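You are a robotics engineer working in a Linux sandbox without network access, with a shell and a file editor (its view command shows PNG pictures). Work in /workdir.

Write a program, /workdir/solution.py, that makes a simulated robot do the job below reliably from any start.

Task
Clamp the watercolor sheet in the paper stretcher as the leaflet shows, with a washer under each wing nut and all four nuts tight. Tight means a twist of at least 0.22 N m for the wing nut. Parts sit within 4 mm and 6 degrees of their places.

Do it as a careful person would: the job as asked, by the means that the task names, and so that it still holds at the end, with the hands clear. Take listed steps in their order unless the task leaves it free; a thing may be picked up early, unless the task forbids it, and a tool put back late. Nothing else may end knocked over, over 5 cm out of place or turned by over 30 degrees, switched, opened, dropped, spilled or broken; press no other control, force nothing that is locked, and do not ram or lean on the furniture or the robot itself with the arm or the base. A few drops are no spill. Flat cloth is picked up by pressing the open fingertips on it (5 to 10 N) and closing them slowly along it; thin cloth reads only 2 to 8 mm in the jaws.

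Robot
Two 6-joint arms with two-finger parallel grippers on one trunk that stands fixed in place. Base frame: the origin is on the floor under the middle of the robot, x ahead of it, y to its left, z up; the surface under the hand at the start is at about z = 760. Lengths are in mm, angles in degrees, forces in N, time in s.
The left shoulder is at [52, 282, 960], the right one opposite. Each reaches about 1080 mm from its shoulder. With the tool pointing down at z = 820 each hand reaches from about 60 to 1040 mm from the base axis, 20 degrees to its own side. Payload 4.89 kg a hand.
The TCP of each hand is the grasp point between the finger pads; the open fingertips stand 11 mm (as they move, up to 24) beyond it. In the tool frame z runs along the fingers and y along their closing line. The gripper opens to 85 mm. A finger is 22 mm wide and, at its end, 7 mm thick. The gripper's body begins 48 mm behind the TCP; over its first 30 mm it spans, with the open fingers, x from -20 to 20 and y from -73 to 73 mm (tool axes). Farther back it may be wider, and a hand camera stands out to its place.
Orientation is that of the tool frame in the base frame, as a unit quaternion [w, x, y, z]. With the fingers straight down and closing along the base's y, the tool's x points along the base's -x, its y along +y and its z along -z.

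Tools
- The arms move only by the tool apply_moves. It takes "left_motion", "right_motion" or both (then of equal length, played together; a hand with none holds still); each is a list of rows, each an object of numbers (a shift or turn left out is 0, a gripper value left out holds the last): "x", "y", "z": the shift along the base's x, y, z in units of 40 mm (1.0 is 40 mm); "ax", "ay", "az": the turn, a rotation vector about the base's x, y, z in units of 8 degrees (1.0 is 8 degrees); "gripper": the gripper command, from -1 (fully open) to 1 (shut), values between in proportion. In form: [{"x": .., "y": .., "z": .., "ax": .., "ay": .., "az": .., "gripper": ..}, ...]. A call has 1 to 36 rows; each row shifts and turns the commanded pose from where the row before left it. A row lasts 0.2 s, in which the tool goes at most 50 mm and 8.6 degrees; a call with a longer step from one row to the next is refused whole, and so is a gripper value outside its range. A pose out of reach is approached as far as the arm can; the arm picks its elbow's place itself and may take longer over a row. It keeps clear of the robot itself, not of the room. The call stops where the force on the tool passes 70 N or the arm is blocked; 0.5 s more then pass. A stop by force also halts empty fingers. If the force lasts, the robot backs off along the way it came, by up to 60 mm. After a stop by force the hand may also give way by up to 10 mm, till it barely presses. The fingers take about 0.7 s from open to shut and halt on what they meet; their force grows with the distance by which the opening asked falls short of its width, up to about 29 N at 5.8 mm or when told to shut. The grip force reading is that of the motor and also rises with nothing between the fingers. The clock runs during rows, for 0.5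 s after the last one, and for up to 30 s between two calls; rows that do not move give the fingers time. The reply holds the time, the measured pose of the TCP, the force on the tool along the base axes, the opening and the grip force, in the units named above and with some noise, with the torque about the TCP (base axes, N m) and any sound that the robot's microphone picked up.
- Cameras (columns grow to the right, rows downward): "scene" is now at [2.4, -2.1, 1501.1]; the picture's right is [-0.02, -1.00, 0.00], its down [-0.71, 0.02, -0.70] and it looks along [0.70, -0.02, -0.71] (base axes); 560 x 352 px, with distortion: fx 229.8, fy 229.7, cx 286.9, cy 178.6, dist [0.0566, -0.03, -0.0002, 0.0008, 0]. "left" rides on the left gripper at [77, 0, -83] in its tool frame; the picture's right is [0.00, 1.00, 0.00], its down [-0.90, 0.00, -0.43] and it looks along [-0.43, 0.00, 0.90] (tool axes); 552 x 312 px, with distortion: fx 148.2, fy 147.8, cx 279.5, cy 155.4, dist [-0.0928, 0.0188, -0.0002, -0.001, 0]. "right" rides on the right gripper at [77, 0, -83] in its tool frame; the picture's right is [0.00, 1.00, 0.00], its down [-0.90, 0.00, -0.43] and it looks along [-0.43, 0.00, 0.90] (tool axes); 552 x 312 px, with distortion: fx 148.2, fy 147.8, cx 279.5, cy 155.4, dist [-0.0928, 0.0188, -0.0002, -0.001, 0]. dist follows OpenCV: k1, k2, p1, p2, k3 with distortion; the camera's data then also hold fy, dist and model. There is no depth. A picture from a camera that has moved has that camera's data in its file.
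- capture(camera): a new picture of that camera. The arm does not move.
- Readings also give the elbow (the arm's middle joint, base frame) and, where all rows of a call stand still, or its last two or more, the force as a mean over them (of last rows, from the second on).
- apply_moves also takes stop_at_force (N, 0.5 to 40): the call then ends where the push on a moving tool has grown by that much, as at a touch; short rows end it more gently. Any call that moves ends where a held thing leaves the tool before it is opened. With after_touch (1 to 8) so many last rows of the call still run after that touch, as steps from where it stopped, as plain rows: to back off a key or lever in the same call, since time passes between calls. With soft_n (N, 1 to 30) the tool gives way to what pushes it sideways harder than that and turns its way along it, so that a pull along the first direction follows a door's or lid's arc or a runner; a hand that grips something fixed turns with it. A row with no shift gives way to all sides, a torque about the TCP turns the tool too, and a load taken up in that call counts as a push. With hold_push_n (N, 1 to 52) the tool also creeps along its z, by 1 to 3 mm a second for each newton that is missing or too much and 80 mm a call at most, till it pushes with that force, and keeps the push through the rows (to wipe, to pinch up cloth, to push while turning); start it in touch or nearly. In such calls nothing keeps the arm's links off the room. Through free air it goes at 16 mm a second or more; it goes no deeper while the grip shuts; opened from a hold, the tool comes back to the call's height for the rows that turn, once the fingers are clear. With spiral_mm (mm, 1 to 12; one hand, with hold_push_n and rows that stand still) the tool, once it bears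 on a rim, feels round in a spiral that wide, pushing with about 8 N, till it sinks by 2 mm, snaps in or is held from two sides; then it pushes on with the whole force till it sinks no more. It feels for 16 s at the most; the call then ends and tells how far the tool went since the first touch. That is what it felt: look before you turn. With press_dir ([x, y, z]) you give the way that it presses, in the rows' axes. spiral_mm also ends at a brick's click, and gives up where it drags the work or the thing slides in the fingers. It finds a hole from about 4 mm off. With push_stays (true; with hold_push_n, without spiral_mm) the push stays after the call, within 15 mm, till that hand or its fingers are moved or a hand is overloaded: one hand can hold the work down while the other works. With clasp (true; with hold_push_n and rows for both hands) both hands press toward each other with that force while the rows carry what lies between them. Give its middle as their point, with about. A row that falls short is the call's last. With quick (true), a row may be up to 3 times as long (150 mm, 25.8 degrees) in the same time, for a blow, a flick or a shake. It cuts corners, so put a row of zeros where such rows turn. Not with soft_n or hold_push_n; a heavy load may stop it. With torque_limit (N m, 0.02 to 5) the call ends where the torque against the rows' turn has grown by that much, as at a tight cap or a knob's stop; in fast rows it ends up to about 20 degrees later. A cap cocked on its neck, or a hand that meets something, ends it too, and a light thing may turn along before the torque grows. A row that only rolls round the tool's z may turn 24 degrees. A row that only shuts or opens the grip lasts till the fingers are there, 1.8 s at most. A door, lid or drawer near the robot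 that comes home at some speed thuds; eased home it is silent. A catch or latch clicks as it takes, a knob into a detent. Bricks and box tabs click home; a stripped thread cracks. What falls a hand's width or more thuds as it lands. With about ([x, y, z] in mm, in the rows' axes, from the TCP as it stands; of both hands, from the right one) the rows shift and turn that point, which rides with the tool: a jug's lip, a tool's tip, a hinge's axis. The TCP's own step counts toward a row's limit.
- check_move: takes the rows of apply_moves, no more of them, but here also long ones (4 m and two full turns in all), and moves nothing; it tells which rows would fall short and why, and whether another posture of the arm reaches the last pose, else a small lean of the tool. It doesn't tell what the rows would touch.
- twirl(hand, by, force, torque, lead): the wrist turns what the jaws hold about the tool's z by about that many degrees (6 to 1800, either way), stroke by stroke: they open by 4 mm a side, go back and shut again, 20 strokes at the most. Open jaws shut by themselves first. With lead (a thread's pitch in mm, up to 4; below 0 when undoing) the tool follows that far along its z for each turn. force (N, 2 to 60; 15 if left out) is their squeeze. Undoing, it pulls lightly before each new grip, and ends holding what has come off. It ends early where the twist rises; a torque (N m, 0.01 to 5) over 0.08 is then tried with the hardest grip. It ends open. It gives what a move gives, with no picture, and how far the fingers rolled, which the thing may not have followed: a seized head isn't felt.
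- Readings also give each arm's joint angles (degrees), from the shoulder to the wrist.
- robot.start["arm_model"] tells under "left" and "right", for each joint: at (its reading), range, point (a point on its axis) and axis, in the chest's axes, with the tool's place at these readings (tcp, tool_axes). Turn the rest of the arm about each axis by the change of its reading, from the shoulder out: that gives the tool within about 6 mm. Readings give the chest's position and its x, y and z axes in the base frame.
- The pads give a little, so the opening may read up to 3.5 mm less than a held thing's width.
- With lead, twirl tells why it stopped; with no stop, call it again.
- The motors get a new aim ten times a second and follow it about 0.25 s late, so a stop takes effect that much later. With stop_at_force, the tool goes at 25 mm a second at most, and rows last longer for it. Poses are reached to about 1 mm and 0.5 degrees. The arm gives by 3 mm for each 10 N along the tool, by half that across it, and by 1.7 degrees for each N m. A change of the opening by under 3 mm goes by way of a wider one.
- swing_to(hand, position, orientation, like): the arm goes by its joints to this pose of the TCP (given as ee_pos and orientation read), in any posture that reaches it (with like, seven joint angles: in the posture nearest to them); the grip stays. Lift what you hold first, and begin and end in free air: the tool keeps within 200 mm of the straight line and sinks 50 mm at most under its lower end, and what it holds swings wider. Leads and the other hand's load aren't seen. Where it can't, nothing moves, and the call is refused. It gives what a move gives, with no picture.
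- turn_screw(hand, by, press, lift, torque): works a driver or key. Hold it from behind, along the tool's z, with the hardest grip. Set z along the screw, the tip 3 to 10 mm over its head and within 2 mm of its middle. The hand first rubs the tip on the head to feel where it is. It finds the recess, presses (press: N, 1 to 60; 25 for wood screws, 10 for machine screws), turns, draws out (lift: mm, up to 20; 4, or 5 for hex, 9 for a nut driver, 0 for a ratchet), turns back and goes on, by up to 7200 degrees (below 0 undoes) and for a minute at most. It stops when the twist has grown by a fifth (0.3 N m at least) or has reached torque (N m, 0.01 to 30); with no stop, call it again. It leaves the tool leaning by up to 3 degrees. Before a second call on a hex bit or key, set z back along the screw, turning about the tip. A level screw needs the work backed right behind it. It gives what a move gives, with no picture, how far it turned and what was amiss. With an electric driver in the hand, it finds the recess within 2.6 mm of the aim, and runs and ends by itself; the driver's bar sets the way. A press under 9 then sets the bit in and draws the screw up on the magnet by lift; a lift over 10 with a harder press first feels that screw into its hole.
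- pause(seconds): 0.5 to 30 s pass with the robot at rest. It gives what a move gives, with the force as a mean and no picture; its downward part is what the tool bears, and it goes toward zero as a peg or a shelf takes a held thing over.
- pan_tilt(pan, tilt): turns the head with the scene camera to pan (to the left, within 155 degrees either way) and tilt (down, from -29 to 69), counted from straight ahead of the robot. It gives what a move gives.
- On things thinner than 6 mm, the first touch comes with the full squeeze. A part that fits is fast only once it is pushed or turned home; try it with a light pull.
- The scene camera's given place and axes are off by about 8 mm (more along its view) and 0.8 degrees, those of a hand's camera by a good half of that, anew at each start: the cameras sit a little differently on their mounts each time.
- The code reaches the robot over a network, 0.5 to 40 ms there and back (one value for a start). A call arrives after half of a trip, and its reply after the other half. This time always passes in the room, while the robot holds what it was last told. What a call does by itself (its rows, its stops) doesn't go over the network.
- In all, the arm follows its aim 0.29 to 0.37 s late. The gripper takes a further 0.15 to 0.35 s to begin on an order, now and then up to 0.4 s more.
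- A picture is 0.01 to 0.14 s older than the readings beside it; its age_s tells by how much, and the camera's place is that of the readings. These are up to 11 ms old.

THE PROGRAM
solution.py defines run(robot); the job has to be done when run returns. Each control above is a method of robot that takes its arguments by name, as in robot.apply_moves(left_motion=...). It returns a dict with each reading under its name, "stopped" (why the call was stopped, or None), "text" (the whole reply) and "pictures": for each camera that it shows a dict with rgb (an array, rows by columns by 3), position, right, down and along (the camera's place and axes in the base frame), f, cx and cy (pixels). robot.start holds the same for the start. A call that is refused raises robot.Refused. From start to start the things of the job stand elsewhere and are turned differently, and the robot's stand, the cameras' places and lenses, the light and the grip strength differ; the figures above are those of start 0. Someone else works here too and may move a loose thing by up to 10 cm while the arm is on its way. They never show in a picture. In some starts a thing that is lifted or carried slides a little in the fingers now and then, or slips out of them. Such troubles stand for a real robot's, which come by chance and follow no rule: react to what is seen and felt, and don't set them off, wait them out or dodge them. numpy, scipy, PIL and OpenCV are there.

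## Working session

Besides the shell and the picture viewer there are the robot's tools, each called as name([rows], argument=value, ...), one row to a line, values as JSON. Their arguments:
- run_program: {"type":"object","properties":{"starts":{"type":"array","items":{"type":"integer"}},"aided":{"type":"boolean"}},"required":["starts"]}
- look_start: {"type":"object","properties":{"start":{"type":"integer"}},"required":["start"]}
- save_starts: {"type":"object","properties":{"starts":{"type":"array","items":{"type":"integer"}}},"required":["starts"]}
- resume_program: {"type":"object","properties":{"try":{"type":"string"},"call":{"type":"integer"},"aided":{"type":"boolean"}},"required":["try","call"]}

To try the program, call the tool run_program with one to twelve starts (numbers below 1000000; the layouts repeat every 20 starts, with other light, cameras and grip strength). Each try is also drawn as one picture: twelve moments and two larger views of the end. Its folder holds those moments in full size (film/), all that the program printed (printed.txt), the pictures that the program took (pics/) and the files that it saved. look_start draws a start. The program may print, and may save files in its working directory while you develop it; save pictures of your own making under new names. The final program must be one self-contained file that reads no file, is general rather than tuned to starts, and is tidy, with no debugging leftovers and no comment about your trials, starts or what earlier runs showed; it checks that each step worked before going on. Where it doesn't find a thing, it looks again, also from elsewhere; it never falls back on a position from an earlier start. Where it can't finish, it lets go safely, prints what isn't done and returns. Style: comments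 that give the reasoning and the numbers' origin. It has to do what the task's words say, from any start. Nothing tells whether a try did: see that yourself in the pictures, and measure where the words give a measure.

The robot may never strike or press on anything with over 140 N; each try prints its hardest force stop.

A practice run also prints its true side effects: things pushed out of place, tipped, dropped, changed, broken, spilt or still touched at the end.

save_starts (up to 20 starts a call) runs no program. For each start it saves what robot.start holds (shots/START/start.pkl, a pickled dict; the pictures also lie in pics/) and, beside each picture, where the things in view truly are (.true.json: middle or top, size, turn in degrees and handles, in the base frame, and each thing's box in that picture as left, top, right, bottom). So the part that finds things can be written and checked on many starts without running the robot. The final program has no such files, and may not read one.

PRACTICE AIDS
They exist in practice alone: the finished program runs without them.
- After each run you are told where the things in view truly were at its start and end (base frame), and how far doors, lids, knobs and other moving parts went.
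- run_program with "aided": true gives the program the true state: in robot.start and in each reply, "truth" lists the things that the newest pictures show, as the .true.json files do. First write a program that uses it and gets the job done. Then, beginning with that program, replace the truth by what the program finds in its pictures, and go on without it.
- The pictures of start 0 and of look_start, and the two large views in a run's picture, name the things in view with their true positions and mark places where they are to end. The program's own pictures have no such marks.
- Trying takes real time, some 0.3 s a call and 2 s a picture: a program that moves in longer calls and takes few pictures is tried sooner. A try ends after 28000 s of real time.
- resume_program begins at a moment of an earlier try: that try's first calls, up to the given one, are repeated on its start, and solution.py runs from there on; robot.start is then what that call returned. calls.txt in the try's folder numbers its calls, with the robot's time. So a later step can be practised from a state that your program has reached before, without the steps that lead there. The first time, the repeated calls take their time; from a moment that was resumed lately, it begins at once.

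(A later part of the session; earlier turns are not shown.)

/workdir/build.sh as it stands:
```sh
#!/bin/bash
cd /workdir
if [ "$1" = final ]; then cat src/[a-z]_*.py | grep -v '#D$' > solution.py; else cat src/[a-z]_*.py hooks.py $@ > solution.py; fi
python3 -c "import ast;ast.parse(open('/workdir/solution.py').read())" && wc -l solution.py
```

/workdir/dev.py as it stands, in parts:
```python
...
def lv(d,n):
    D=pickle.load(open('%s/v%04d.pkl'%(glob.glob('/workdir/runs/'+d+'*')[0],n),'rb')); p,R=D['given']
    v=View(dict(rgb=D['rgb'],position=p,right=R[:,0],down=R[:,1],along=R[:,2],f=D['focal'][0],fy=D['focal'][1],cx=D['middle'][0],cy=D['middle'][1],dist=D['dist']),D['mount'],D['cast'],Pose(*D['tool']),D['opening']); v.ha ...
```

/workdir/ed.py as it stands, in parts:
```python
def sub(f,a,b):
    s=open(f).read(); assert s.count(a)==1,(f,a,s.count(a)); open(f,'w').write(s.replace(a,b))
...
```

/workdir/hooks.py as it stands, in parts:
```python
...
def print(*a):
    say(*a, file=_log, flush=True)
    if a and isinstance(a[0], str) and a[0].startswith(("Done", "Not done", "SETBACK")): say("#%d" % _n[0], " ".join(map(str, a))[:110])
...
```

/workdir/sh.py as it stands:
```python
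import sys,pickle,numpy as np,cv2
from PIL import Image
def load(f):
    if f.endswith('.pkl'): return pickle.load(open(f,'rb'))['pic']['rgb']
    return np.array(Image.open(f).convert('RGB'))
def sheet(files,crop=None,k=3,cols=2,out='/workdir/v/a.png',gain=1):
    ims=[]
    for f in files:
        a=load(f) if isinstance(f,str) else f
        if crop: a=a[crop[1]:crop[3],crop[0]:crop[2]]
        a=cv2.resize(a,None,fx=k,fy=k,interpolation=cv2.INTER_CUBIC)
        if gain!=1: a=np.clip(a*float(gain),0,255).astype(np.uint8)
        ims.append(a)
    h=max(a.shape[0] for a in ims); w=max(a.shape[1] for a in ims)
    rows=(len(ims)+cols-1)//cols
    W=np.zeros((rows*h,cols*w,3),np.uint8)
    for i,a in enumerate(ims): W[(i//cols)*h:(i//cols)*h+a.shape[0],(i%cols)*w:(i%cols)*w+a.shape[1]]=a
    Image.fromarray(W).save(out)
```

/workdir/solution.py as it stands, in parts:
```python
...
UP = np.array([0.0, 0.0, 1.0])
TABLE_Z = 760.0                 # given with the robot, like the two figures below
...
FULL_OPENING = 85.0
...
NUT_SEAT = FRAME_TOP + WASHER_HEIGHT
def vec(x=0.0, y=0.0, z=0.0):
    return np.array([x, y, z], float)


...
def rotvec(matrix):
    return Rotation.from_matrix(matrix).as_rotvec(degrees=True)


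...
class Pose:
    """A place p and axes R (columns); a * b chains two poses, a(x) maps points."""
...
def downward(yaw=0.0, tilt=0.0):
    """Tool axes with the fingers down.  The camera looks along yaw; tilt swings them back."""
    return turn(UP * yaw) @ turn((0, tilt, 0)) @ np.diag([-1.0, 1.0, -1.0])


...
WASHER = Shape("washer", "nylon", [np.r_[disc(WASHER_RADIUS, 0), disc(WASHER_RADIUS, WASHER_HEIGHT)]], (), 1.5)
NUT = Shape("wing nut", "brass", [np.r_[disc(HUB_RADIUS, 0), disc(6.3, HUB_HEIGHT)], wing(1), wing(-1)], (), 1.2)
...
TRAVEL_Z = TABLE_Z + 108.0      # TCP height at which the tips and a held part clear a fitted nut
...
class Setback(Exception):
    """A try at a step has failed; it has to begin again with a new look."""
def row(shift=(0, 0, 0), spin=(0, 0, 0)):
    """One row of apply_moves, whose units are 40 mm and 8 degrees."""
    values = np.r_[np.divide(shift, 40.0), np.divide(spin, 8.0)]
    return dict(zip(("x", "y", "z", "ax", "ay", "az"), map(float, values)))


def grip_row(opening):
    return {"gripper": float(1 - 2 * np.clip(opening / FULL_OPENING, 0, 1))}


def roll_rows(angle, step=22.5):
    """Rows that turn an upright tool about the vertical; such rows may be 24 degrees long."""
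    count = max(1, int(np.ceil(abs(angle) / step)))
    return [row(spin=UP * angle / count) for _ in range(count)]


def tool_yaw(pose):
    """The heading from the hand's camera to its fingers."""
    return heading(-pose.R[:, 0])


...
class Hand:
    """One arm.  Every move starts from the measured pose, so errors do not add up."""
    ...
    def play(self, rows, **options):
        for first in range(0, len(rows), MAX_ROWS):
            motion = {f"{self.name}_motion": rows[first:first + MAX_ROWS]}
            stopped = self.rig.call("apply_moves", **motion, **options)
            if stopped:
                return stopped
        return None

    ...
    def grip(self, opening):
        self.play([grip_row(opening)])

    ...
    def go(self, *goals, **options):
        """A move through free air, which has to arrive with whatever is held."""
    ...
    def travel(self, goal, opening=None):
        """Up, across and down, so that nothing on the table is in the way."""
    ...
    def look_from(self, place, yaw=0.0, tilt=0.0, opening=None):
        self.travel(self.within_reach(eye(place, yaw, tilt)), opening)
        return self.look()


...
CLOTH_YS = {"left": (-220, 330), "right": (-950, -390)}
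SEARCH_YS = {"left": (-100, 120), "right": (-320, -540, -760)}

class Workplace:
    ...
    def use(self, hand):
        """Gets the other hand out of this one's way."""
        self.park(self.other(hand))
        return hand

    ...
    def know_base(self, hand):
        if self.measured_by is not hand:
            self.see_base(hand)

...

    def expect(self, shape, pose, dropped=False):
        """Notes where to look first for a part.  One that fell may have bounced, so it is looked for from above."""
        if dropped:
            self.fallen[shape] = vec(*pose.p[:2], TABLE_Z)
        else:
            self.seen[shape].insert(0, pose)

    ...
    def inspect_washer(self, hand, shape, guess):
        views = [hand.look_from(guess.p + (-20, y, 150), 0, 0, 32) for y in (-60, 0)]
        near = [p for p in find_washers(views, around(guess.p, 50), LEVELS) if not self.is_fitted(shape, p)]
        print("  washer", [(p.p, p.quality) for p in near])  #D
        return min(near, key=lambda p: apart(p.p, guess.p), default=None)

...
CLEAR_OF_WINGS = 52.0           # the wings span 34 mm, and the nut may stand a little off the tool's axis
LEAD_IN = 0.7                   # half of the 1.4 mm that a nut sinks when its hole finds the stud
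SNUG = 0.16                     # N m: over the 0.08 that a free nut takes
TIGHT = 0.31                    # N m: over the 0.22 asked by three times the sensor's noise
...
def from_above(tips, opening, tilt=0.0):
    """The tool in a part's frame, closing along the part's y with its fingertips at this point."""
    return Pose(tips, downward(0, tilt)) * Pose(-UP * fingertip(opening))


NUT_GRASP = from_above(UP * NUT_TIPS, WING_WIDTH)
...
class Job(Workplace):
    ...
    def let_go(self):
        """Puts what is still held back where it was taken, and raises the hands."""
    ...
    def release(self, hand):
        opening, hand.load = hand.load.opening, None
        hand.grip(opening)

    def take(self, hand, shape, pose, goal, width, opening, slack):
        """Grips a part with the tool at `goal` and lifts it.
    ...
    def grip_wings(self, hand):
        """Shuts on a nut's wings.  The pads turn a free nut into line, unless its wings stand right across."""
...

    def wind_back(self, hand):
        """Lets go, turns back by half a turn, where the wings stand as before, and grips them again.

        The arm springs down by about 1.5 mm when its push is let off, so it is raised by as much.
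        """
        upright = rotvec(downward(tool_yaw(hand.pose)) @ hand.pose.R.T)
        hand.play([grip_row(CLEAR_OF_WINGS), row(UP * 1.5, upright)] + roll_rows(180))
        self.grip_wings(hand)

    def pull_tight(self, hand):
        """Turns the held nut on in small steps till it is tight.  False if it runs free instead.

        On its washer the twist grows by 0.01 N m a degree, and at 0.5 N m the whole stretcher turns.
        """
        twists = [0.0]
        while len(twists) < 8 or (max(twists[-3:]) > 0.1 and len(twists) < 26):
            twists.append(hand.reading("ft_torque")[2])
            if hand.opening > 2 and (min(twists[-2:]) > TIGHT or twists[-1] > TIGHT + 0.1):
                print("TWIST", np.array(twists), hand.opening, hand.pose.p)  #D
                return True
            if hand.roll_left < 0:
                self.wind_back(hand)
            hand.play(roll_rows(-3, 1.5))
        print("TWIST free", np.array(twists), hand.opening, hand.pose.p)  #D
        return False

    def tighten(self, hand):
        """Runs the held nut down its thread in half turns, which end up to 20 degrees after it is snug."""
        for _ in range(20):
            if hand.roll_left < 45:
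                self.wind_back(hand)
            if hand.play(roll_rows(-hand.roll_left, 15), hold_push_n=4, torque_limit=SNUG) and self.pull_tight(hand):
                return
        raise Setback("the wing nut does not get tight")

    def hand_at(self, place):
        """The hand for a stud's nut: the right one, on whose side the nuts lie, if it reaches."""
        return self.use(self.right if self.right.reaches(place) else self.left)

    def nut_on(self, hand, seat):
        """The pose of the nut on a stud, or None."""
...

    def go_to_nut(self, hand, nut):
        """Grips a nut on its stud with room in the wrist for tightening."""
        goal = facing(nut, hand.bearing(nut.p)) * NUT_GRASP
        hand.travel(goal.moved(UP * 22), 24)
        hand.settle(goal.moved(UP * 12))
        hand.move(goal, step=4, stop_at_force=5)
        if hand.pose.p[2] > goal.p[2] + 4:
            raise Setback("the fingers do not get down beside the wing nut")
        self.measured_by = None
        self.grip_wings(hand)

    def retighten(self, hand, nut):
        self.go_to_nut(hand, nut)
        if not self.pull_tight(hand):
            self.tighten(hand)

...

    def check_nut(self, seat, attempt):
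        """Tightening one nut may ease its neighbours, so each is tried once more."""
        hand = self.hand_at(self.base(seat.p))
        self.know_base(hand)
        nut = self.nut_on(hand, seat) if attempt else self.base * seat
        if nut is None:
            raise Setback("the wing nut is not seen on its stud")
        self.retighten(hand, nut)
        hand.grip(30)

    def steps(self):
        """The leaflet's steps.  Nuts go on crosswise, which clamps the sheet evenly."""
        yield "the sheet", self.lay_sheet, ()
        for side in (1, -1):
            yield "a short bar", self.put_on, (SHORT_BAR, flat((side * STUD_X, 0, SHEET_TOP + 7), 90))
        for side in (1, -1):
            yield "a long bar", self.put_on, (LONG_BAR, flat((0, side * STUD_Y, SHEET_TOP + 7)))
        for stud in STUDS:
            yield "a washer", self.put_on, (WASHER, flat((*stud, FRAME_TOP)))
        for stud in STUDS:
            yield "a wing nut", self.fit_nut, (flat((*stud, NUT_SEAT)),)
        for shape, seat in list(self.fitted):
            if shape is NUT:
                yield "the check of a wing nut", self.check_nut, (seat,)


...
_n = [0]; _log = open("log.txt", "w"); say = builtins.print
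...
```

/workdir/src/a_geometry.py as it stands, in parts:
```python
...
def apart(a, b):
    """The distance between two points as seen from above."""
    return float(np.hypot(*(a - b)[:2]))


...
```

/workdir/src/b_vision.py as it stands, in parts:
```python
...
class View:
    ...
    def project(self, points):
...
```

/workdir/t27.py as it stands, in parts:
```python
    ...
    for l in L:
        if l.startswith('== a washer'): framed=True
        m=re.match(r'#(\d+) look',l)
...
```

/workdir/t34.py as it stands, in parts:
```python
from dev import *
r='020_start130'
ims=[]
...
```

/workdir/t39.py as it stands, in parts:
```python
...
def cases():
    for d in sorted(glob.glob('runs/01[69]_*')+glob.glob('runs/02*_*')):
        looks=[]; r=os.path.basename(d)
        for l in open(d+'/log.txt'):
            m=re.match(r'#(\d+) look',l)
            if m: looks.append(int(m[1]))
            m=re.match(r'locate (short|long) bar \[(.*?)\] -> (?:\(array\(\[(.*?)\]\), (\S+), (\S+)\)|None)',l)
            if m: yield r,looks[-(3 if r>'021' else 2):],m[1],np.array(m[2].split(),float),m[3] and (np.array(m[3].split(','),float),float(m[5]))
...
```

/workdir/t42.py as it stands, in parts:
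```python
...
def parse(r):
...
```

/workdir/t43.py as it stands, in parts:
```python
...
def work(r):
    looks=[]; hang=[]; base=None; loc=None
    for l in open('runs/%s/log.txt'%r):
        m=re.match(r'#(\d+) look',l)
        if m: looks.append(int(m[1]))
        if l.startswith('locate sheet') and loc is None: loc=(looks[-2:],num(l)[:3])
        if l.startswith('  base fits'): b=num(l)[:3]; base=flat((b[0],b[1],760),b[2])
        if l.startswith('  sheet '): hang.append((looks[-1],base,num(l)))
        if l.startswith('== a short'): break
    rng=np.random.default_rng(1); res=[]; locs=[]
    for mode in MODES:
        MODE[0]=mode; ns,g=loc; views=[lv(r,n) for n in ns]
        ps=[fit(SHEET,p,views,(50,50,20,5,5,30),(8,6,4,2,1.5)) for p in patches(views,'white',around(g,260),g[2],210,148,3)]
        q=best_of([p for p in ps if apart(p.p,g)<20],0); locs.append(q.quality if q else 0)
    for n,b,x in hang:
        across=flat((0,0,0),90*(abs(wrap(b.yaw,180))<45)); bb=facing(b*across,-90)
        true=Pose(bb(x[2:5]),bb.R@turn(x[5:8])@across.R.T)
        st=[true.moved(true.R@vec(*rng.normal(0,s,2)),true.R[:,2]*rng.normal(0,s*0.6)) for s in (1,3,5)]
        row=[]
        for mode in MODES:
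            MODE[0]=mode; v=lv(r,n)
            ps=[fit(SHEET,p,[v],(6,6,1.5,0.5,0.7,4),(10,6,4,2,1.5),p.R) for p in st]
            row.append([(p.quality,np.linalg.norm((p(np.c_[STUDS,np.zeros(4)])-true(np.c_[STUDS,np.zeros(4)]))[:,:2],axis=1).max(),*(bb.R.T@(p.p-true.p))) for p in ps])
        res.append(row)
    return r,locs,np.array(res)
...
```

```bash
cd /workdir && cat t37.py | head -30; python3 - <<'E'
from dev import *
import re
ims=[]
for r in ('020_start120','020_start126','020_start127','020_start130','020_start131','020_start137','020_start138'):
    L=open('runs/%s/log.txt'%r).read().split('\n')
    # the last washer step's search views
    n=0; last=None; looks=[]
    for l in L:
        m=re.match(r'#(\d+)',l)
        if m: n=int(m[1])
        if l.startswith('== a washer'): last=n; looks=[]
        if ' look ' in l and l.startswith('#'): looks.append(n)
    vs=[(k,lv(r,k)) for k in looks]
    vs=[(k,v) for k,v in vs if v.camera.p[2]>985 and v.hand=='left'][:2]
    print(r,last,[k for k,v in vs])
    for k,v in vs:
        im=np.clip(v.rgb*1.3,0,255).astype('u1')[:230,40:520].copy(); im=cv2.resize(im,None,fx=1.25,fy=1.25,interpolation=cv2.INTER_CUBIC); cv2.putText(im,r[-3:]+' '+str(k),(5,20),0,0.7,(0,255,0),2); ims.append(im)
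sheet(ims,k=1,cols=3)
E
```

```text
# all logged washer inspections with the new finder
from dev import *
import re
LEVELS=TABLE_Z+np.array([0,8,15,SHEET_TOP,FRAME_TOP])
for d in sorted(glob.glob('runs/019_*')+glob.glob('runs/020_*')):
    looks=[]; r=os.path.basename(d)
    for l in open(d+'/log.txt'):
        m=re.match(r'#(\d+) look',l)
        if m: looks.append(int(m[1]))
        m=re.match(r'locate washer \[(.*?)\] -> (?:\(array\(\[(.*?)\]\)|None)',l)
        if m:
            g=np.array(m[1].split(),float); old=m[2] and np.array(m[2].split(','),float)
            V=[lv(r,n) for n in looks[-2:]]
            near=[p for p in find_washers(V,around(g,50),LEVELS) if apart(p.p,g)<40]
            p=min(near,key=lambda p:apart(p.p,g),default=None)
            same=(p is None and old is None) or (p is not None and old is not None and np.abs(p.p-old).max()<0.7)
            if not same: print(r,looks[-1],'guess',g,'old',old,'new',p and (p.p,round(p.quality,2),round(contrast(WASHER,p,V),2)),flush=True)
            elif p is not None: print('ok %.2f %.2f'%(p.quality,contrast(WASHER,p,V)),file=open('t37.ok','a'))
020_start120 347 [349, 351]
020_start126 273 []
020_start127 308 [310, 312]
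020_start130 332 [334, 336]
020_start131 324 [326, 328]
020_start137 321 [323, 325]
020_start138 325 [364, 366]
```

View /workdir/v/a.png

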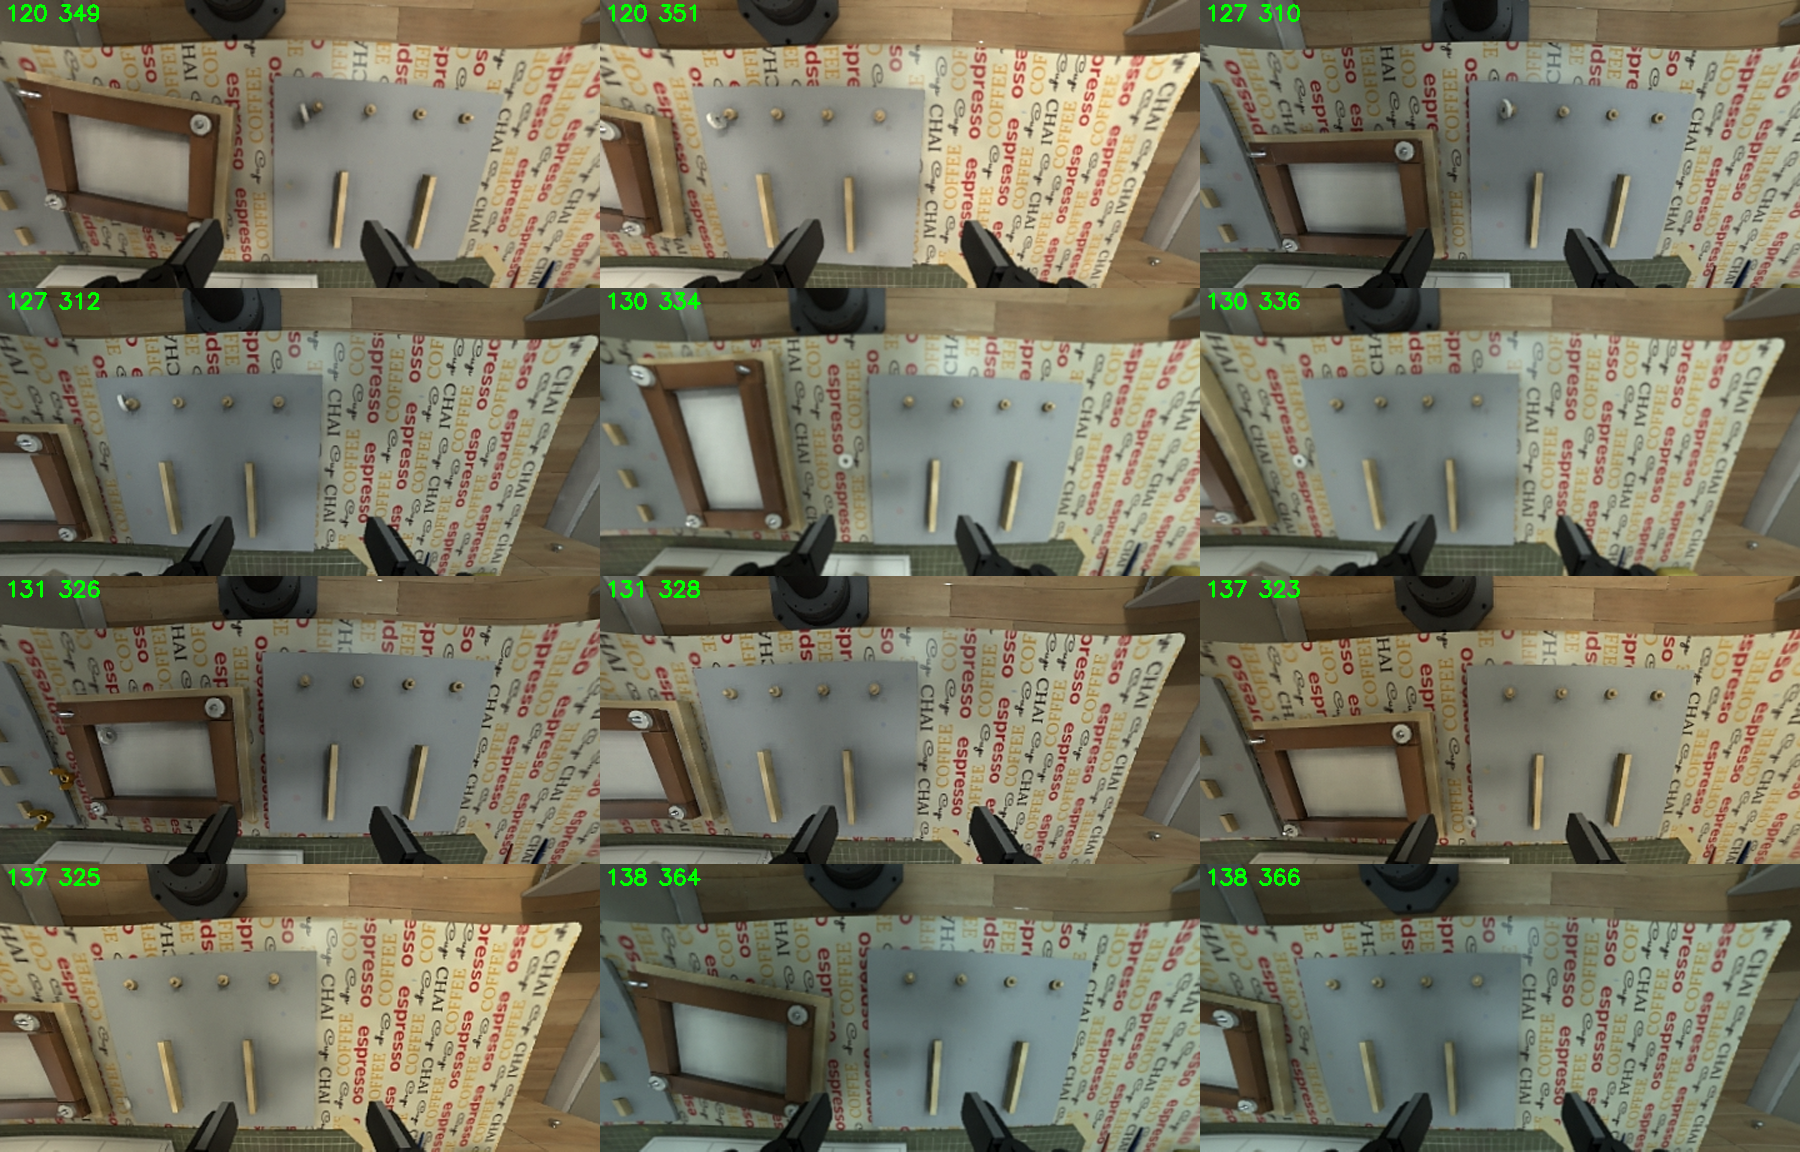

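```bash
cd /workdir && for r in runs/00[7-9]* runs/01* runs/024*; do f=$r/log.txt; [ -f $f ] || f=$r/printed.txt; echo "$(basename $r) w$(grep -c '== a washer' $f) n$(grep -c '== a wing nut' $f): $(awk '/^== /{s=$NF} /SETBACK/{ if ($0 ~ /slipped|left the tool/) printf "SLIP-%s ", s; else if ($0 ~ /moved/) printf "moved-%s ", s; else printf "o-%s ", s}' $f)"; done
```

```text
007_start22 w0 n0: 
007_start29 w0 n0: 
007_start33 w0 n0: 
007_start34 w0 n0: 
007_start35 w0 n0: 
007_start36 w0 n0: 
008_start22 w0 n0: 
008_start29 w0 n0: 
009_start40 w0 n0: 
009_start47 w0 n0: 
009_start50 w0 n0: 
009_start55 w0 n0: 
010_start40 w0 n0: 
010_start42 w0 n0: 
010_start47 w0 n0: 
010_start55 w0 n0: 
011_start60 w0 n0: o-sheet o-sheet o-sheet o-sheet o-sheet o-sheet o-sheet 
011_start69 w0 n0: o-bar o-bar o-bar o-bar o-bar o-bar 
011_start70 w4 n1: o-sheet moved-bar SLIP-bar o-bar o-washer o-nut o-nut o-nut o-nut o-nut o-nut o-nut 
011_start74 w0 n0: o-sheet o-sheet o-sheet o-sheet o-sheet o-sheet o-sheet 
012_start60 w0 n0: 
013_start70 w0 n0: 
014_start11 w0 n0: 
014_start7 w0 n0: 
015_start11 w0 n0: 
015_start7 w0 n0: 
016_start60 w4 n3: o-nut o-nut o-nut o-nut o-nut o-nut o-nut 
016_start69 w4 n3: o-washer o-nut o-nut o-nut o-nut o-nut o-nut o-nut 
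016_start70 w4 n1: SLIP-bar o-bar o-washer o-nut o-nut o-nut o-nut o-nut o-nut o-nut 
016_start74 w4 n3: SLIP-bar SLIP-nut SLIP-nut SLIP-nut o-nut o-nut o-nut o-nut o-nut 
017_start69 w0 n0: 
018_start69 w0 n0: 
019_start101 w4 n4: o-nut 
019_start102 w4 n4: o-bar 
019_start103 w4 n4: SLIP-nut 
019_start104 w4 n4: o-bar SLIP-nut o-nut 
019_start105 w4 n4: o-nut 
019_start106 w4 n4: o-bar moved-nut o-nut 
019_start108 w4 n4: o-washer o-nut o-nut 
019_start112 w4 n4: 
019_start113 w4 n4: 
019_start115 w4 n4: 
019_start116 w4 n4: o-bar o-washer o-nut o-nut o-nut 
019_start117 w4 n4: o-bar o-bar SLIP-nut SLIP-nut o-nut o-nut o-nut 
024_start190 w4 n4: o-bar o-washer 
024_start199 w4 n4: 
024_start200 w4 n4: SLIP-bar 
024_start207 w4 n4: SLIP-bar SLIP-nut o-nut 
024_start209 w4 n4: moved-nut 
024_start211 w4 n4: 
024_start214 w4 n4: SLIP-bar SLIP-nut 
024_start216 w4 n0: SLIP-bar SLIP-bar o-bar SLIP-washer SLIP-washer o-washer o-washer moved-washer o-washer o-washer o-washer o-washer o-washer moved-washer o-washer 
024_start217 w4 n4: 
024_start218 w4 n4: 
```

```bash
cd /workdir && cp -r src src_old7 && sed -n 1,30p src/b_vision.py && sed -n '40,128p' src/a_geometry.py && cat ed.py
```

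```text
# ------------------------------------------------------------------------------------------
# Pictures
# ------------------------------------------------------------------------------------------
def ramp(x, low, high):
    return np.clip((x - low) / (high - low), 0.0, 1.0)


def sample(image, uv, how=cv2.INTER_LINEAR):
    uv = np.asarray(uv, np.float32)
    return cv2.remap(image, uv[..., 0], uv[..., 1], how)


def peak_offset(before, at, after):
    """Where a parabola through three samples peaks, from the middle one."""
    return np.clip((before - after) / np.minimum(2 * (before - 2 * at + after), -1e-9), -0.5, 0.5)


class View:
    """One picture with its camera; `tool` and `opening` tell where the own fingers hide things."""

    def __init__(self, picture, mount=np.zeros(6), cast=None, tool=None, opening=FULL_OPENING):
        self.rgb = np.asarray(picture["rgb"], np.float32)
        u, _, vt = np.linalg.svd(np.array([picture[k] for k in ("right", "down", "along")], float).T)
        self.given = Pose(picture["position"], u @ vt)
        self.focal = np.array([picture["f"], picture.get("fy", picture["f"])])
        self.middle = np.array([picture["cx"], picture["cy"]])
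        self.dist = np.array(picture.get("dist", np.zeros(5)), float)
        self.tool, self.opening = tool, opening
        self.cast = self.own_cast() if cast is None else cast
        self.set_mount(mount)


def rotvec(matrix):
    return Rotation.from_matrix(matrix).as_rotvec(degrees=True)


def wrap(angle, period=360.0):
    return (angle + period / 2) % period - period / 2


def heading(v):
    return float(np.degrees(np.arctan2(v[1], v[0])))


def toward(yaw):
    return vec(np.cos(np.radians(yaw)), np.sin(np.radians(yaw)))


def lean(v):
    """Angle between a direction and straight up."""
    return float(np.degrees(np.arccos(np.clip(v[2], -1, 1))))


class Pose:
    """A place p and axes R (columns); a * b chains two poses, a(x) maps points."""

    def __init__(self, p=(0, 0, 0), R=np.eye(3)):
        self.p, self.R = np.array(p, float), np.array(R, float)

    def __call__(self, points):
        return np.asarray(points, float) @ self.R.T + self.p

    def __mul__(self, other):
        return Pose(self(other.p), self.R @ other.R)

    def inverse(self):
        return Pose(-self.R.T @ self.p, self.R.T)

    def moved(self, shift, spin=(0, 0, 0)):
        """Shifted, and turned about its own place; both along the outer frame's axes."""
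        return Pose(self.p + shift, turn(spin) @ self.R)

    @property
    def yaw(self):
        return heading(self.R[:, 0])


def flat(p, yaw=0.0):
    return Pose(p, turn(UP * yaw))


def facing(pose, yaw):
    """The same pose of a part that is alike end for end, with its x within 90 degrees of yaw."""
    return pose if abs(wrap(pose.yaw - yaw)) <= 90 else pose * flat((0, 0, 0), 180)


def apart(a, b):
    """The distance between two points as seen from above."""
    return float(np.hypot(*(a - b)[:2]))


def downward(yaw=0.0, tilt=0.0):
    """Tool axes with the fingers down.  The camera looks along yaw; tilt swings them back."""
    return turn(UP * yaw) @ turn((0, tilt, 0)) @ np.diag([-1.0, 1.0, -1.0])


def fingertip(opening):
    """How far the tips stand beyond the TCP: they swing on 57 mm links, from 11 to 24 mm."""
    return 24.2 - 57.0 + np.sqrt(57.0 ** 2 - (opening / 2 - 6.0) ** 2)


def rolled(pose, angle):
    """The pose turned about its own x."""
    return pose * Pose(R=turn((angle, 0, 0)))


def rolled_by(pose):
    """How far a pose is rolled about its x, to the nearest quarter turn."""
    return 90 * round(heading(pose.R[2, ::-1]) / 90)


def box(xs, ys, zs):
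    return np.array(list(itertools.product(xs, ys, zs)), float)


def disc(radius, z, centre=(0.0, 0.0), corners=24):
    a = np.linspace(0, 2 * np.pi, corners, endpoint=False)
    return np.c_[centre[0] + radius * np.cos(a), centre[1] + radius * np.sin(a), np.full(corners, z)]

def sub(f,a,b):
    s=open(f).read(); assert s.count(a)==1,(f,a,s.count(a)); open(f,'w').write(s.replace(a,b))
A,B,C,D,P,J=['/workdir/src/'+n for n in ('a_geometry.py','b_vision.py','c_finding.py','d_motion.py','e_place.py','f_job.py')]
```

```bash
cd /workdir && python3 - <<'E'
from dev import *
import re
ims=[]; cases=[]
for d in sorted(glob.glob('runs/020_*')+glob.glob('runs/024_*')):
    looks=[]; r=os.path.basename(d); seen=[]
    for l in open(d+'/log.txt'):
        m=re.match(r'#(\d+) look',l)
        if m: looks.append(int(m[1]))
        m=re.match(r'locate washer \[(.*?)\] -> (?:\(array\(\[(.*?)\]\)|None)',l)
        if m:
            g=np.array(m[1].split(),float); old=m[2] and np.array(m[2].split(','),float)
            if old is not None and old[2]==775 and g[0]<800: continue
            if any(apart(g,s)<8 for s in seen): continue
            seen.append(g); cases.append((r,looks[-2:],g,old))
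pickle.dump(cases,open('wcases.pkl','wb')); print(len(cases))
for i,(r,ns,g,old) in enumerate(cases):
    v=lv(r,ns[1]); uv=v.project(g).astype(int); im=cv2.copyMakeBorder(np.clip(v.rgb*1.3,0,255).astype('u1'),60,60,60,60,0)[uv[1]+25:uv[1]+95,uv[0]+25:uv[0]+95]
    if im.shape[:2]!=(70,70): im=np.zeros((70,70,3),'u1')
    im=cv2.resize(im,None,fx=2,fy=2,interpolation=cv2.INTER_CUBIC); cv2.putText(im,'%d%s'%(i,'' if old is None else '*'),(2,14),0,0.5,(0,255,0),2); ims.append(im)
sheet(ims,k=1,cols=12)
E
```

```text
86
```

View /workdir/v/a.png

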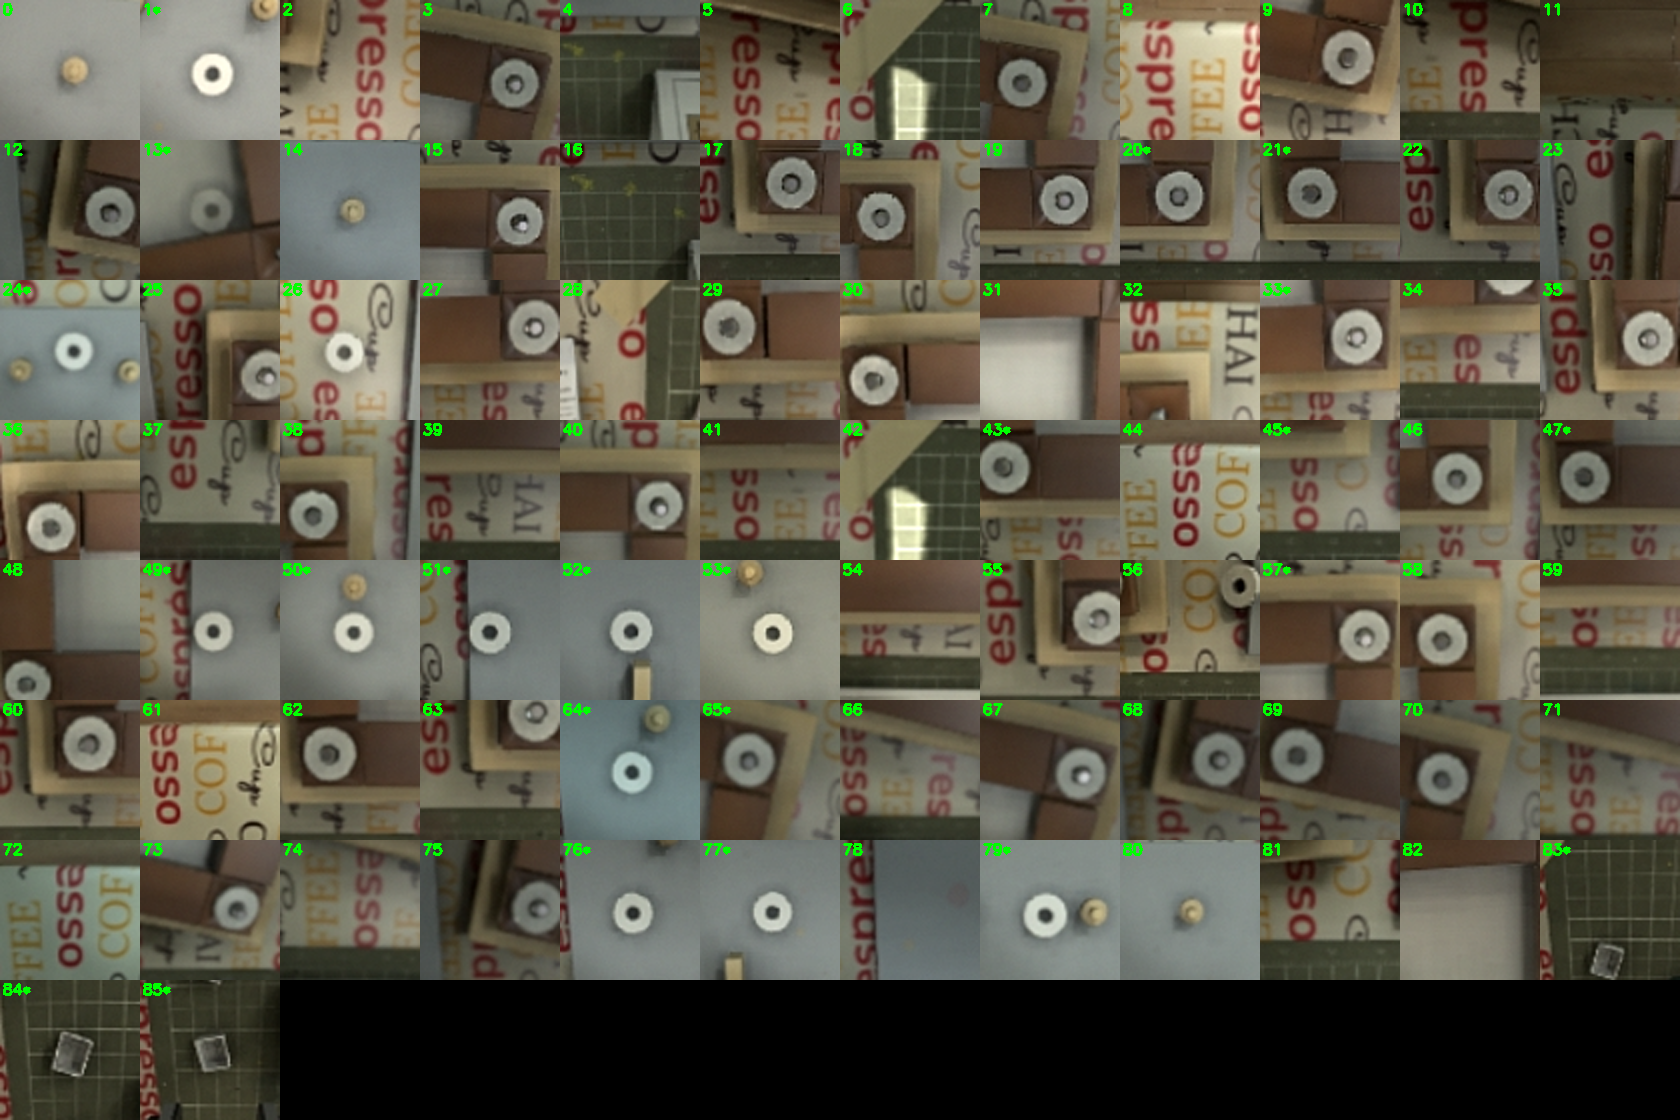

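```bash
cd /workdir && python3 - <<'E'
from ed import *
sub(J,'''    def wind_back(self, hand):
        """Lets go, turns back by half a turn, where the wings stand as before, and grips them again.

        The arm springs down by about 1.5 mm when its push is let off, so it is raised by as much.
        """
        upright = rotvec(downward(tool_yaw(hand.pose)) @ hand.pose.R.T)
        hand.play([grip_row(CLEAR_OF_WINGS), row(UP * 1.5, upright)] + roll_rows(180))
        self.grip_wings(hand)
''','''    def wind_back(self, hand, height):
        """Lets go, turns back by half a turn, where the wings stand as before, and grips them again at this height."""
        hand.grip(CLEAR_OF_WINGS)
        upright = rotvec(downward(tool_yaw(hand.pose)) @ hand.pose.R.T)
        hand.play([row(UP * (height - hand.pose.p[2]), upright)] + roll_rows(180))
        self.grip_wings(hand)
''')
sub(J,'''                self.wind_back(hand)
            hand.play(roll_rows(-3, 1.5))''','''                self.wind_back(hand, hand.pose.p[2])
            hand.play(roll_rows(-3, 1.5))''')
sub(J,'''        """Runs the held nut down its thread in half turns, which end up to 20 degrees after it is snug."""
        for _ in range(20):
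            if hand.roll_left < 45:
                self.wind_back(hand)
            if hand.play(roll_rows(-hand.roll_left, 15), hold_push_n=4, torque_limit=SNUG) and self.pull_tight(hand):
                return
''','''        """Runs the held nut down its thread in half turns, which end up to 20 degrees after it is snug.

        The arm springs down whenever its push is let off, so each new grip is aimed by the thread's pitch.
        """
        height, lowest = hand.pose.p[2], TABLE_Z + NUT_SEAT + NUT_GRASP.p[2]
        for _ in range(20):
            if hand.roll_left < 45:
                self.wind_back(hand, height)
            height = max(height - PITCH * hand.roll_left / 360, lowest)
            if hand.play(roll_rows(-hand.roll_left, 15), hold_push_n=4, torque_limit=SNUG) and self.pull_tight(hand):
                return
''')
sub(J,'''SNUG = 0.16 ''','''PITCH = 0.8                     # a nut goes down 5.3 mm in its 6.6 turns
SNUG = 0.16 ''')
sub(J,'''    def check_nut(self, seat, attempt):
        """Tightening one nut may ease its neighbours, so each is tried once more."""
        hand = self.hand_at(self.base(seat.p))
        self.know_base(hand)
        nut = self.nut_on(hand, seat) if attempt else self.base * seat
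        if nut is None:
            raise Setback("the wing nut is not seen on its stud")
        self.retighten(hand, nut)
        hand.grip(30)

''','')
sub(J,'''        for shape, seat in list(self.fitted):
            if shape is NUT:
                yield "the check of a wing nut", self.check_nut, (seat,)
''','')
sub(J,'''    def go_to_nut(self, hand, nut):
        """Grips a nut on its stud with room in the wrist for tightening."""''','''    def retighten(self, hand, nut):
        """Grips a nut on its stud, with room in the wrist, and turns it on till it is tight."""''')
sub(J,'''        self.grip_wings(hand)

    def retighten(self, hand, nut):
        self.go_to_nut(hand, nut)
''','''        self.grip_wings(hand)
''')
sub(P,'''SEARCH_YS = ''','''WATCH_YS = (-380, -170, 60)         # along the washers' way, from their board to the far end of the stretcher
SEARCH_YS = ''')
sub(P,'''    def expect(self, shape, pose, dropped=False):''','''    def watch(self):
        """Pictures of the washers' way.  They are taken from the same places each time, so shadows stay alike."""
        hand = self.use(self.left)
        return [hand.look_from(self.origin + (-50, y, 240), 0, 10, FULL_OPENING) for y in WATCH_YS]

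    def expect(self, shape, pose, dropped=False):''')
E
cat > scatter.py <<'E'


# ---- development only: scatter the washers and take pictures of them
_truth = {}
_look2 = Hand.look
def _tlook(self):
    rob = self.rig.robot; cap = rob.capture
    class _R:
        def capture(_, **a):
            r = cap(**a); _truth["last"] = r.get("truth", []); return r
    self.rig.robot = _R()
    try: return _look2(self)
    finally: self.rig.robot = rob
Hand.look = _tlook
def _scatter(self, attempt):
    r = np.random.default_rng(int(abs(self.rig.robot.start["pictures"]["scene"]["f"] * 99991)))
    self.watch(); print("REF", _n[0])
    known = []
    for k in r.permutation(4):
        try:
            hand = self.use(self.left)
            peg = self.seen[WASHER][0]
            pose = self.inspect_washer(hand, WASHER, peg) or peg
            self.take(hand, WASHER, pose, pose * from_above(-UP, 20), 20, 32, 4.5)
            s = r.choice([-1, 1], 2)
            at = [self.origin + (r.uniform(-80, 80), r.uniform(-165, -140), 0),
                  self.base((s[0] * r.uniform(45, 72), s[1] * r.uniform(20, 42), 0)),
                  pose.p + (r.uniform(-12, 12), r.uniform(-14, -4), 0),
                  self.origin + (r.uniform(-110, 60), r.uniform(-260, 60), 0)][k]
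            tilt = r.uniform(30, 62) if k == 3 or r.random() < 0.5 else 0
            goal = Pose((at[0], at[1], TRAVEL_Z - 20), downward(r.uniform(-60, 60), tilt)) * Pose(-UP * 20)
            hand.travel(Pose((*goal.p[:2], TRAVEL_Z), downward(tool_yaw(goal)))); hand.go(goal)
            self.release(hand); hand.go(Pose((*goal.p[:2], TRAVEL_Z + 20), downward(tool_yaw(goal))))
            found = []
            for y in WATCH_YS:
                hand.look_from(self.origin + (-50, y, 240), 0, 10, FULL_OPENING)
                found += [t for t in _truth["last"] if "washer" in t["name"] and "board" not in t["name"]]
            print("WATCH", _n[0], k, at, round(tilt))
            for t in found:
                p = np.array(t.get("centre", t.get("top")), float)
                if all(np.linalg.norm(p - q) > 3 for q in known) and all(apart(p, w.p) > 4 for w in self.seen[WASHER]):
                    known.append(p); guess = vec(*(p[:2] + r.uniform(-12, 12, 2)), 775)
                    ns = []
                    for x, y in ((-20, -90), (-110, 0), (-20, 90), (-20, 0)):
                        hand.look_from(guess + (x, y, 150), 0, 0, 32); ns.append(_n[0])
                    print("STRAY", repr((ns, list(map(float, guess)), t)))
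        except Setback as e:
            print("SETBACK harness", e); self.let_go()
_steps = Job.steps
def _fewer(self):
    yield from itertools.islice(_steps(self), 5)
    yield "scatter", lambda attempt: _scatter(self, attempt), ()
Job.steps = _fewer
E
./build.sh scatter.py && python3 -c "import ast;ast.parse(open('solution.py').read())" && python3 -c "
import json,glob
f=sorted(glob.glob('shots/*/pics/*scene.true.json'))[0]
print([t for t in json.load(open(f)) if 'washer' in str(t)][:1] if isinstance(json.load(open(f)),list) else list(json.load(open(f)))[:5])"
```

```text
1830 solution.py
['time_s', 'things']
```

```bash
cd /workdir && python3 -c "
import json,glob
f=sorted(glob.glob('shots/*/pics/*scene.true.json'))[0]
d=json.load(open(f))['things']; print([t['name'] for t in d]); print([t for t in d if 'washer' in t['name']][:1])"
```

```text
['paper stretcher', 'watercolor sheet', 'short lap bar', 'long lap bar', 'short lap bar', 'long lap bar', 'nylon washer', 'nylon washer', 'nylon washer', 'nylon washer', 'wing nut', 'wing nut', 'wing nut', 'wing nut', 'stretcher bar board', 'paper rest board']
[{'name': 'nylon washer', 'centre': [652.0, 487.0, 777.0], 'size': [20.0, 20.0, 5.0], 'yaw': -92.0, 'tilt': 0, 'foot_top_z': [775.0, 780.0]}]
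```

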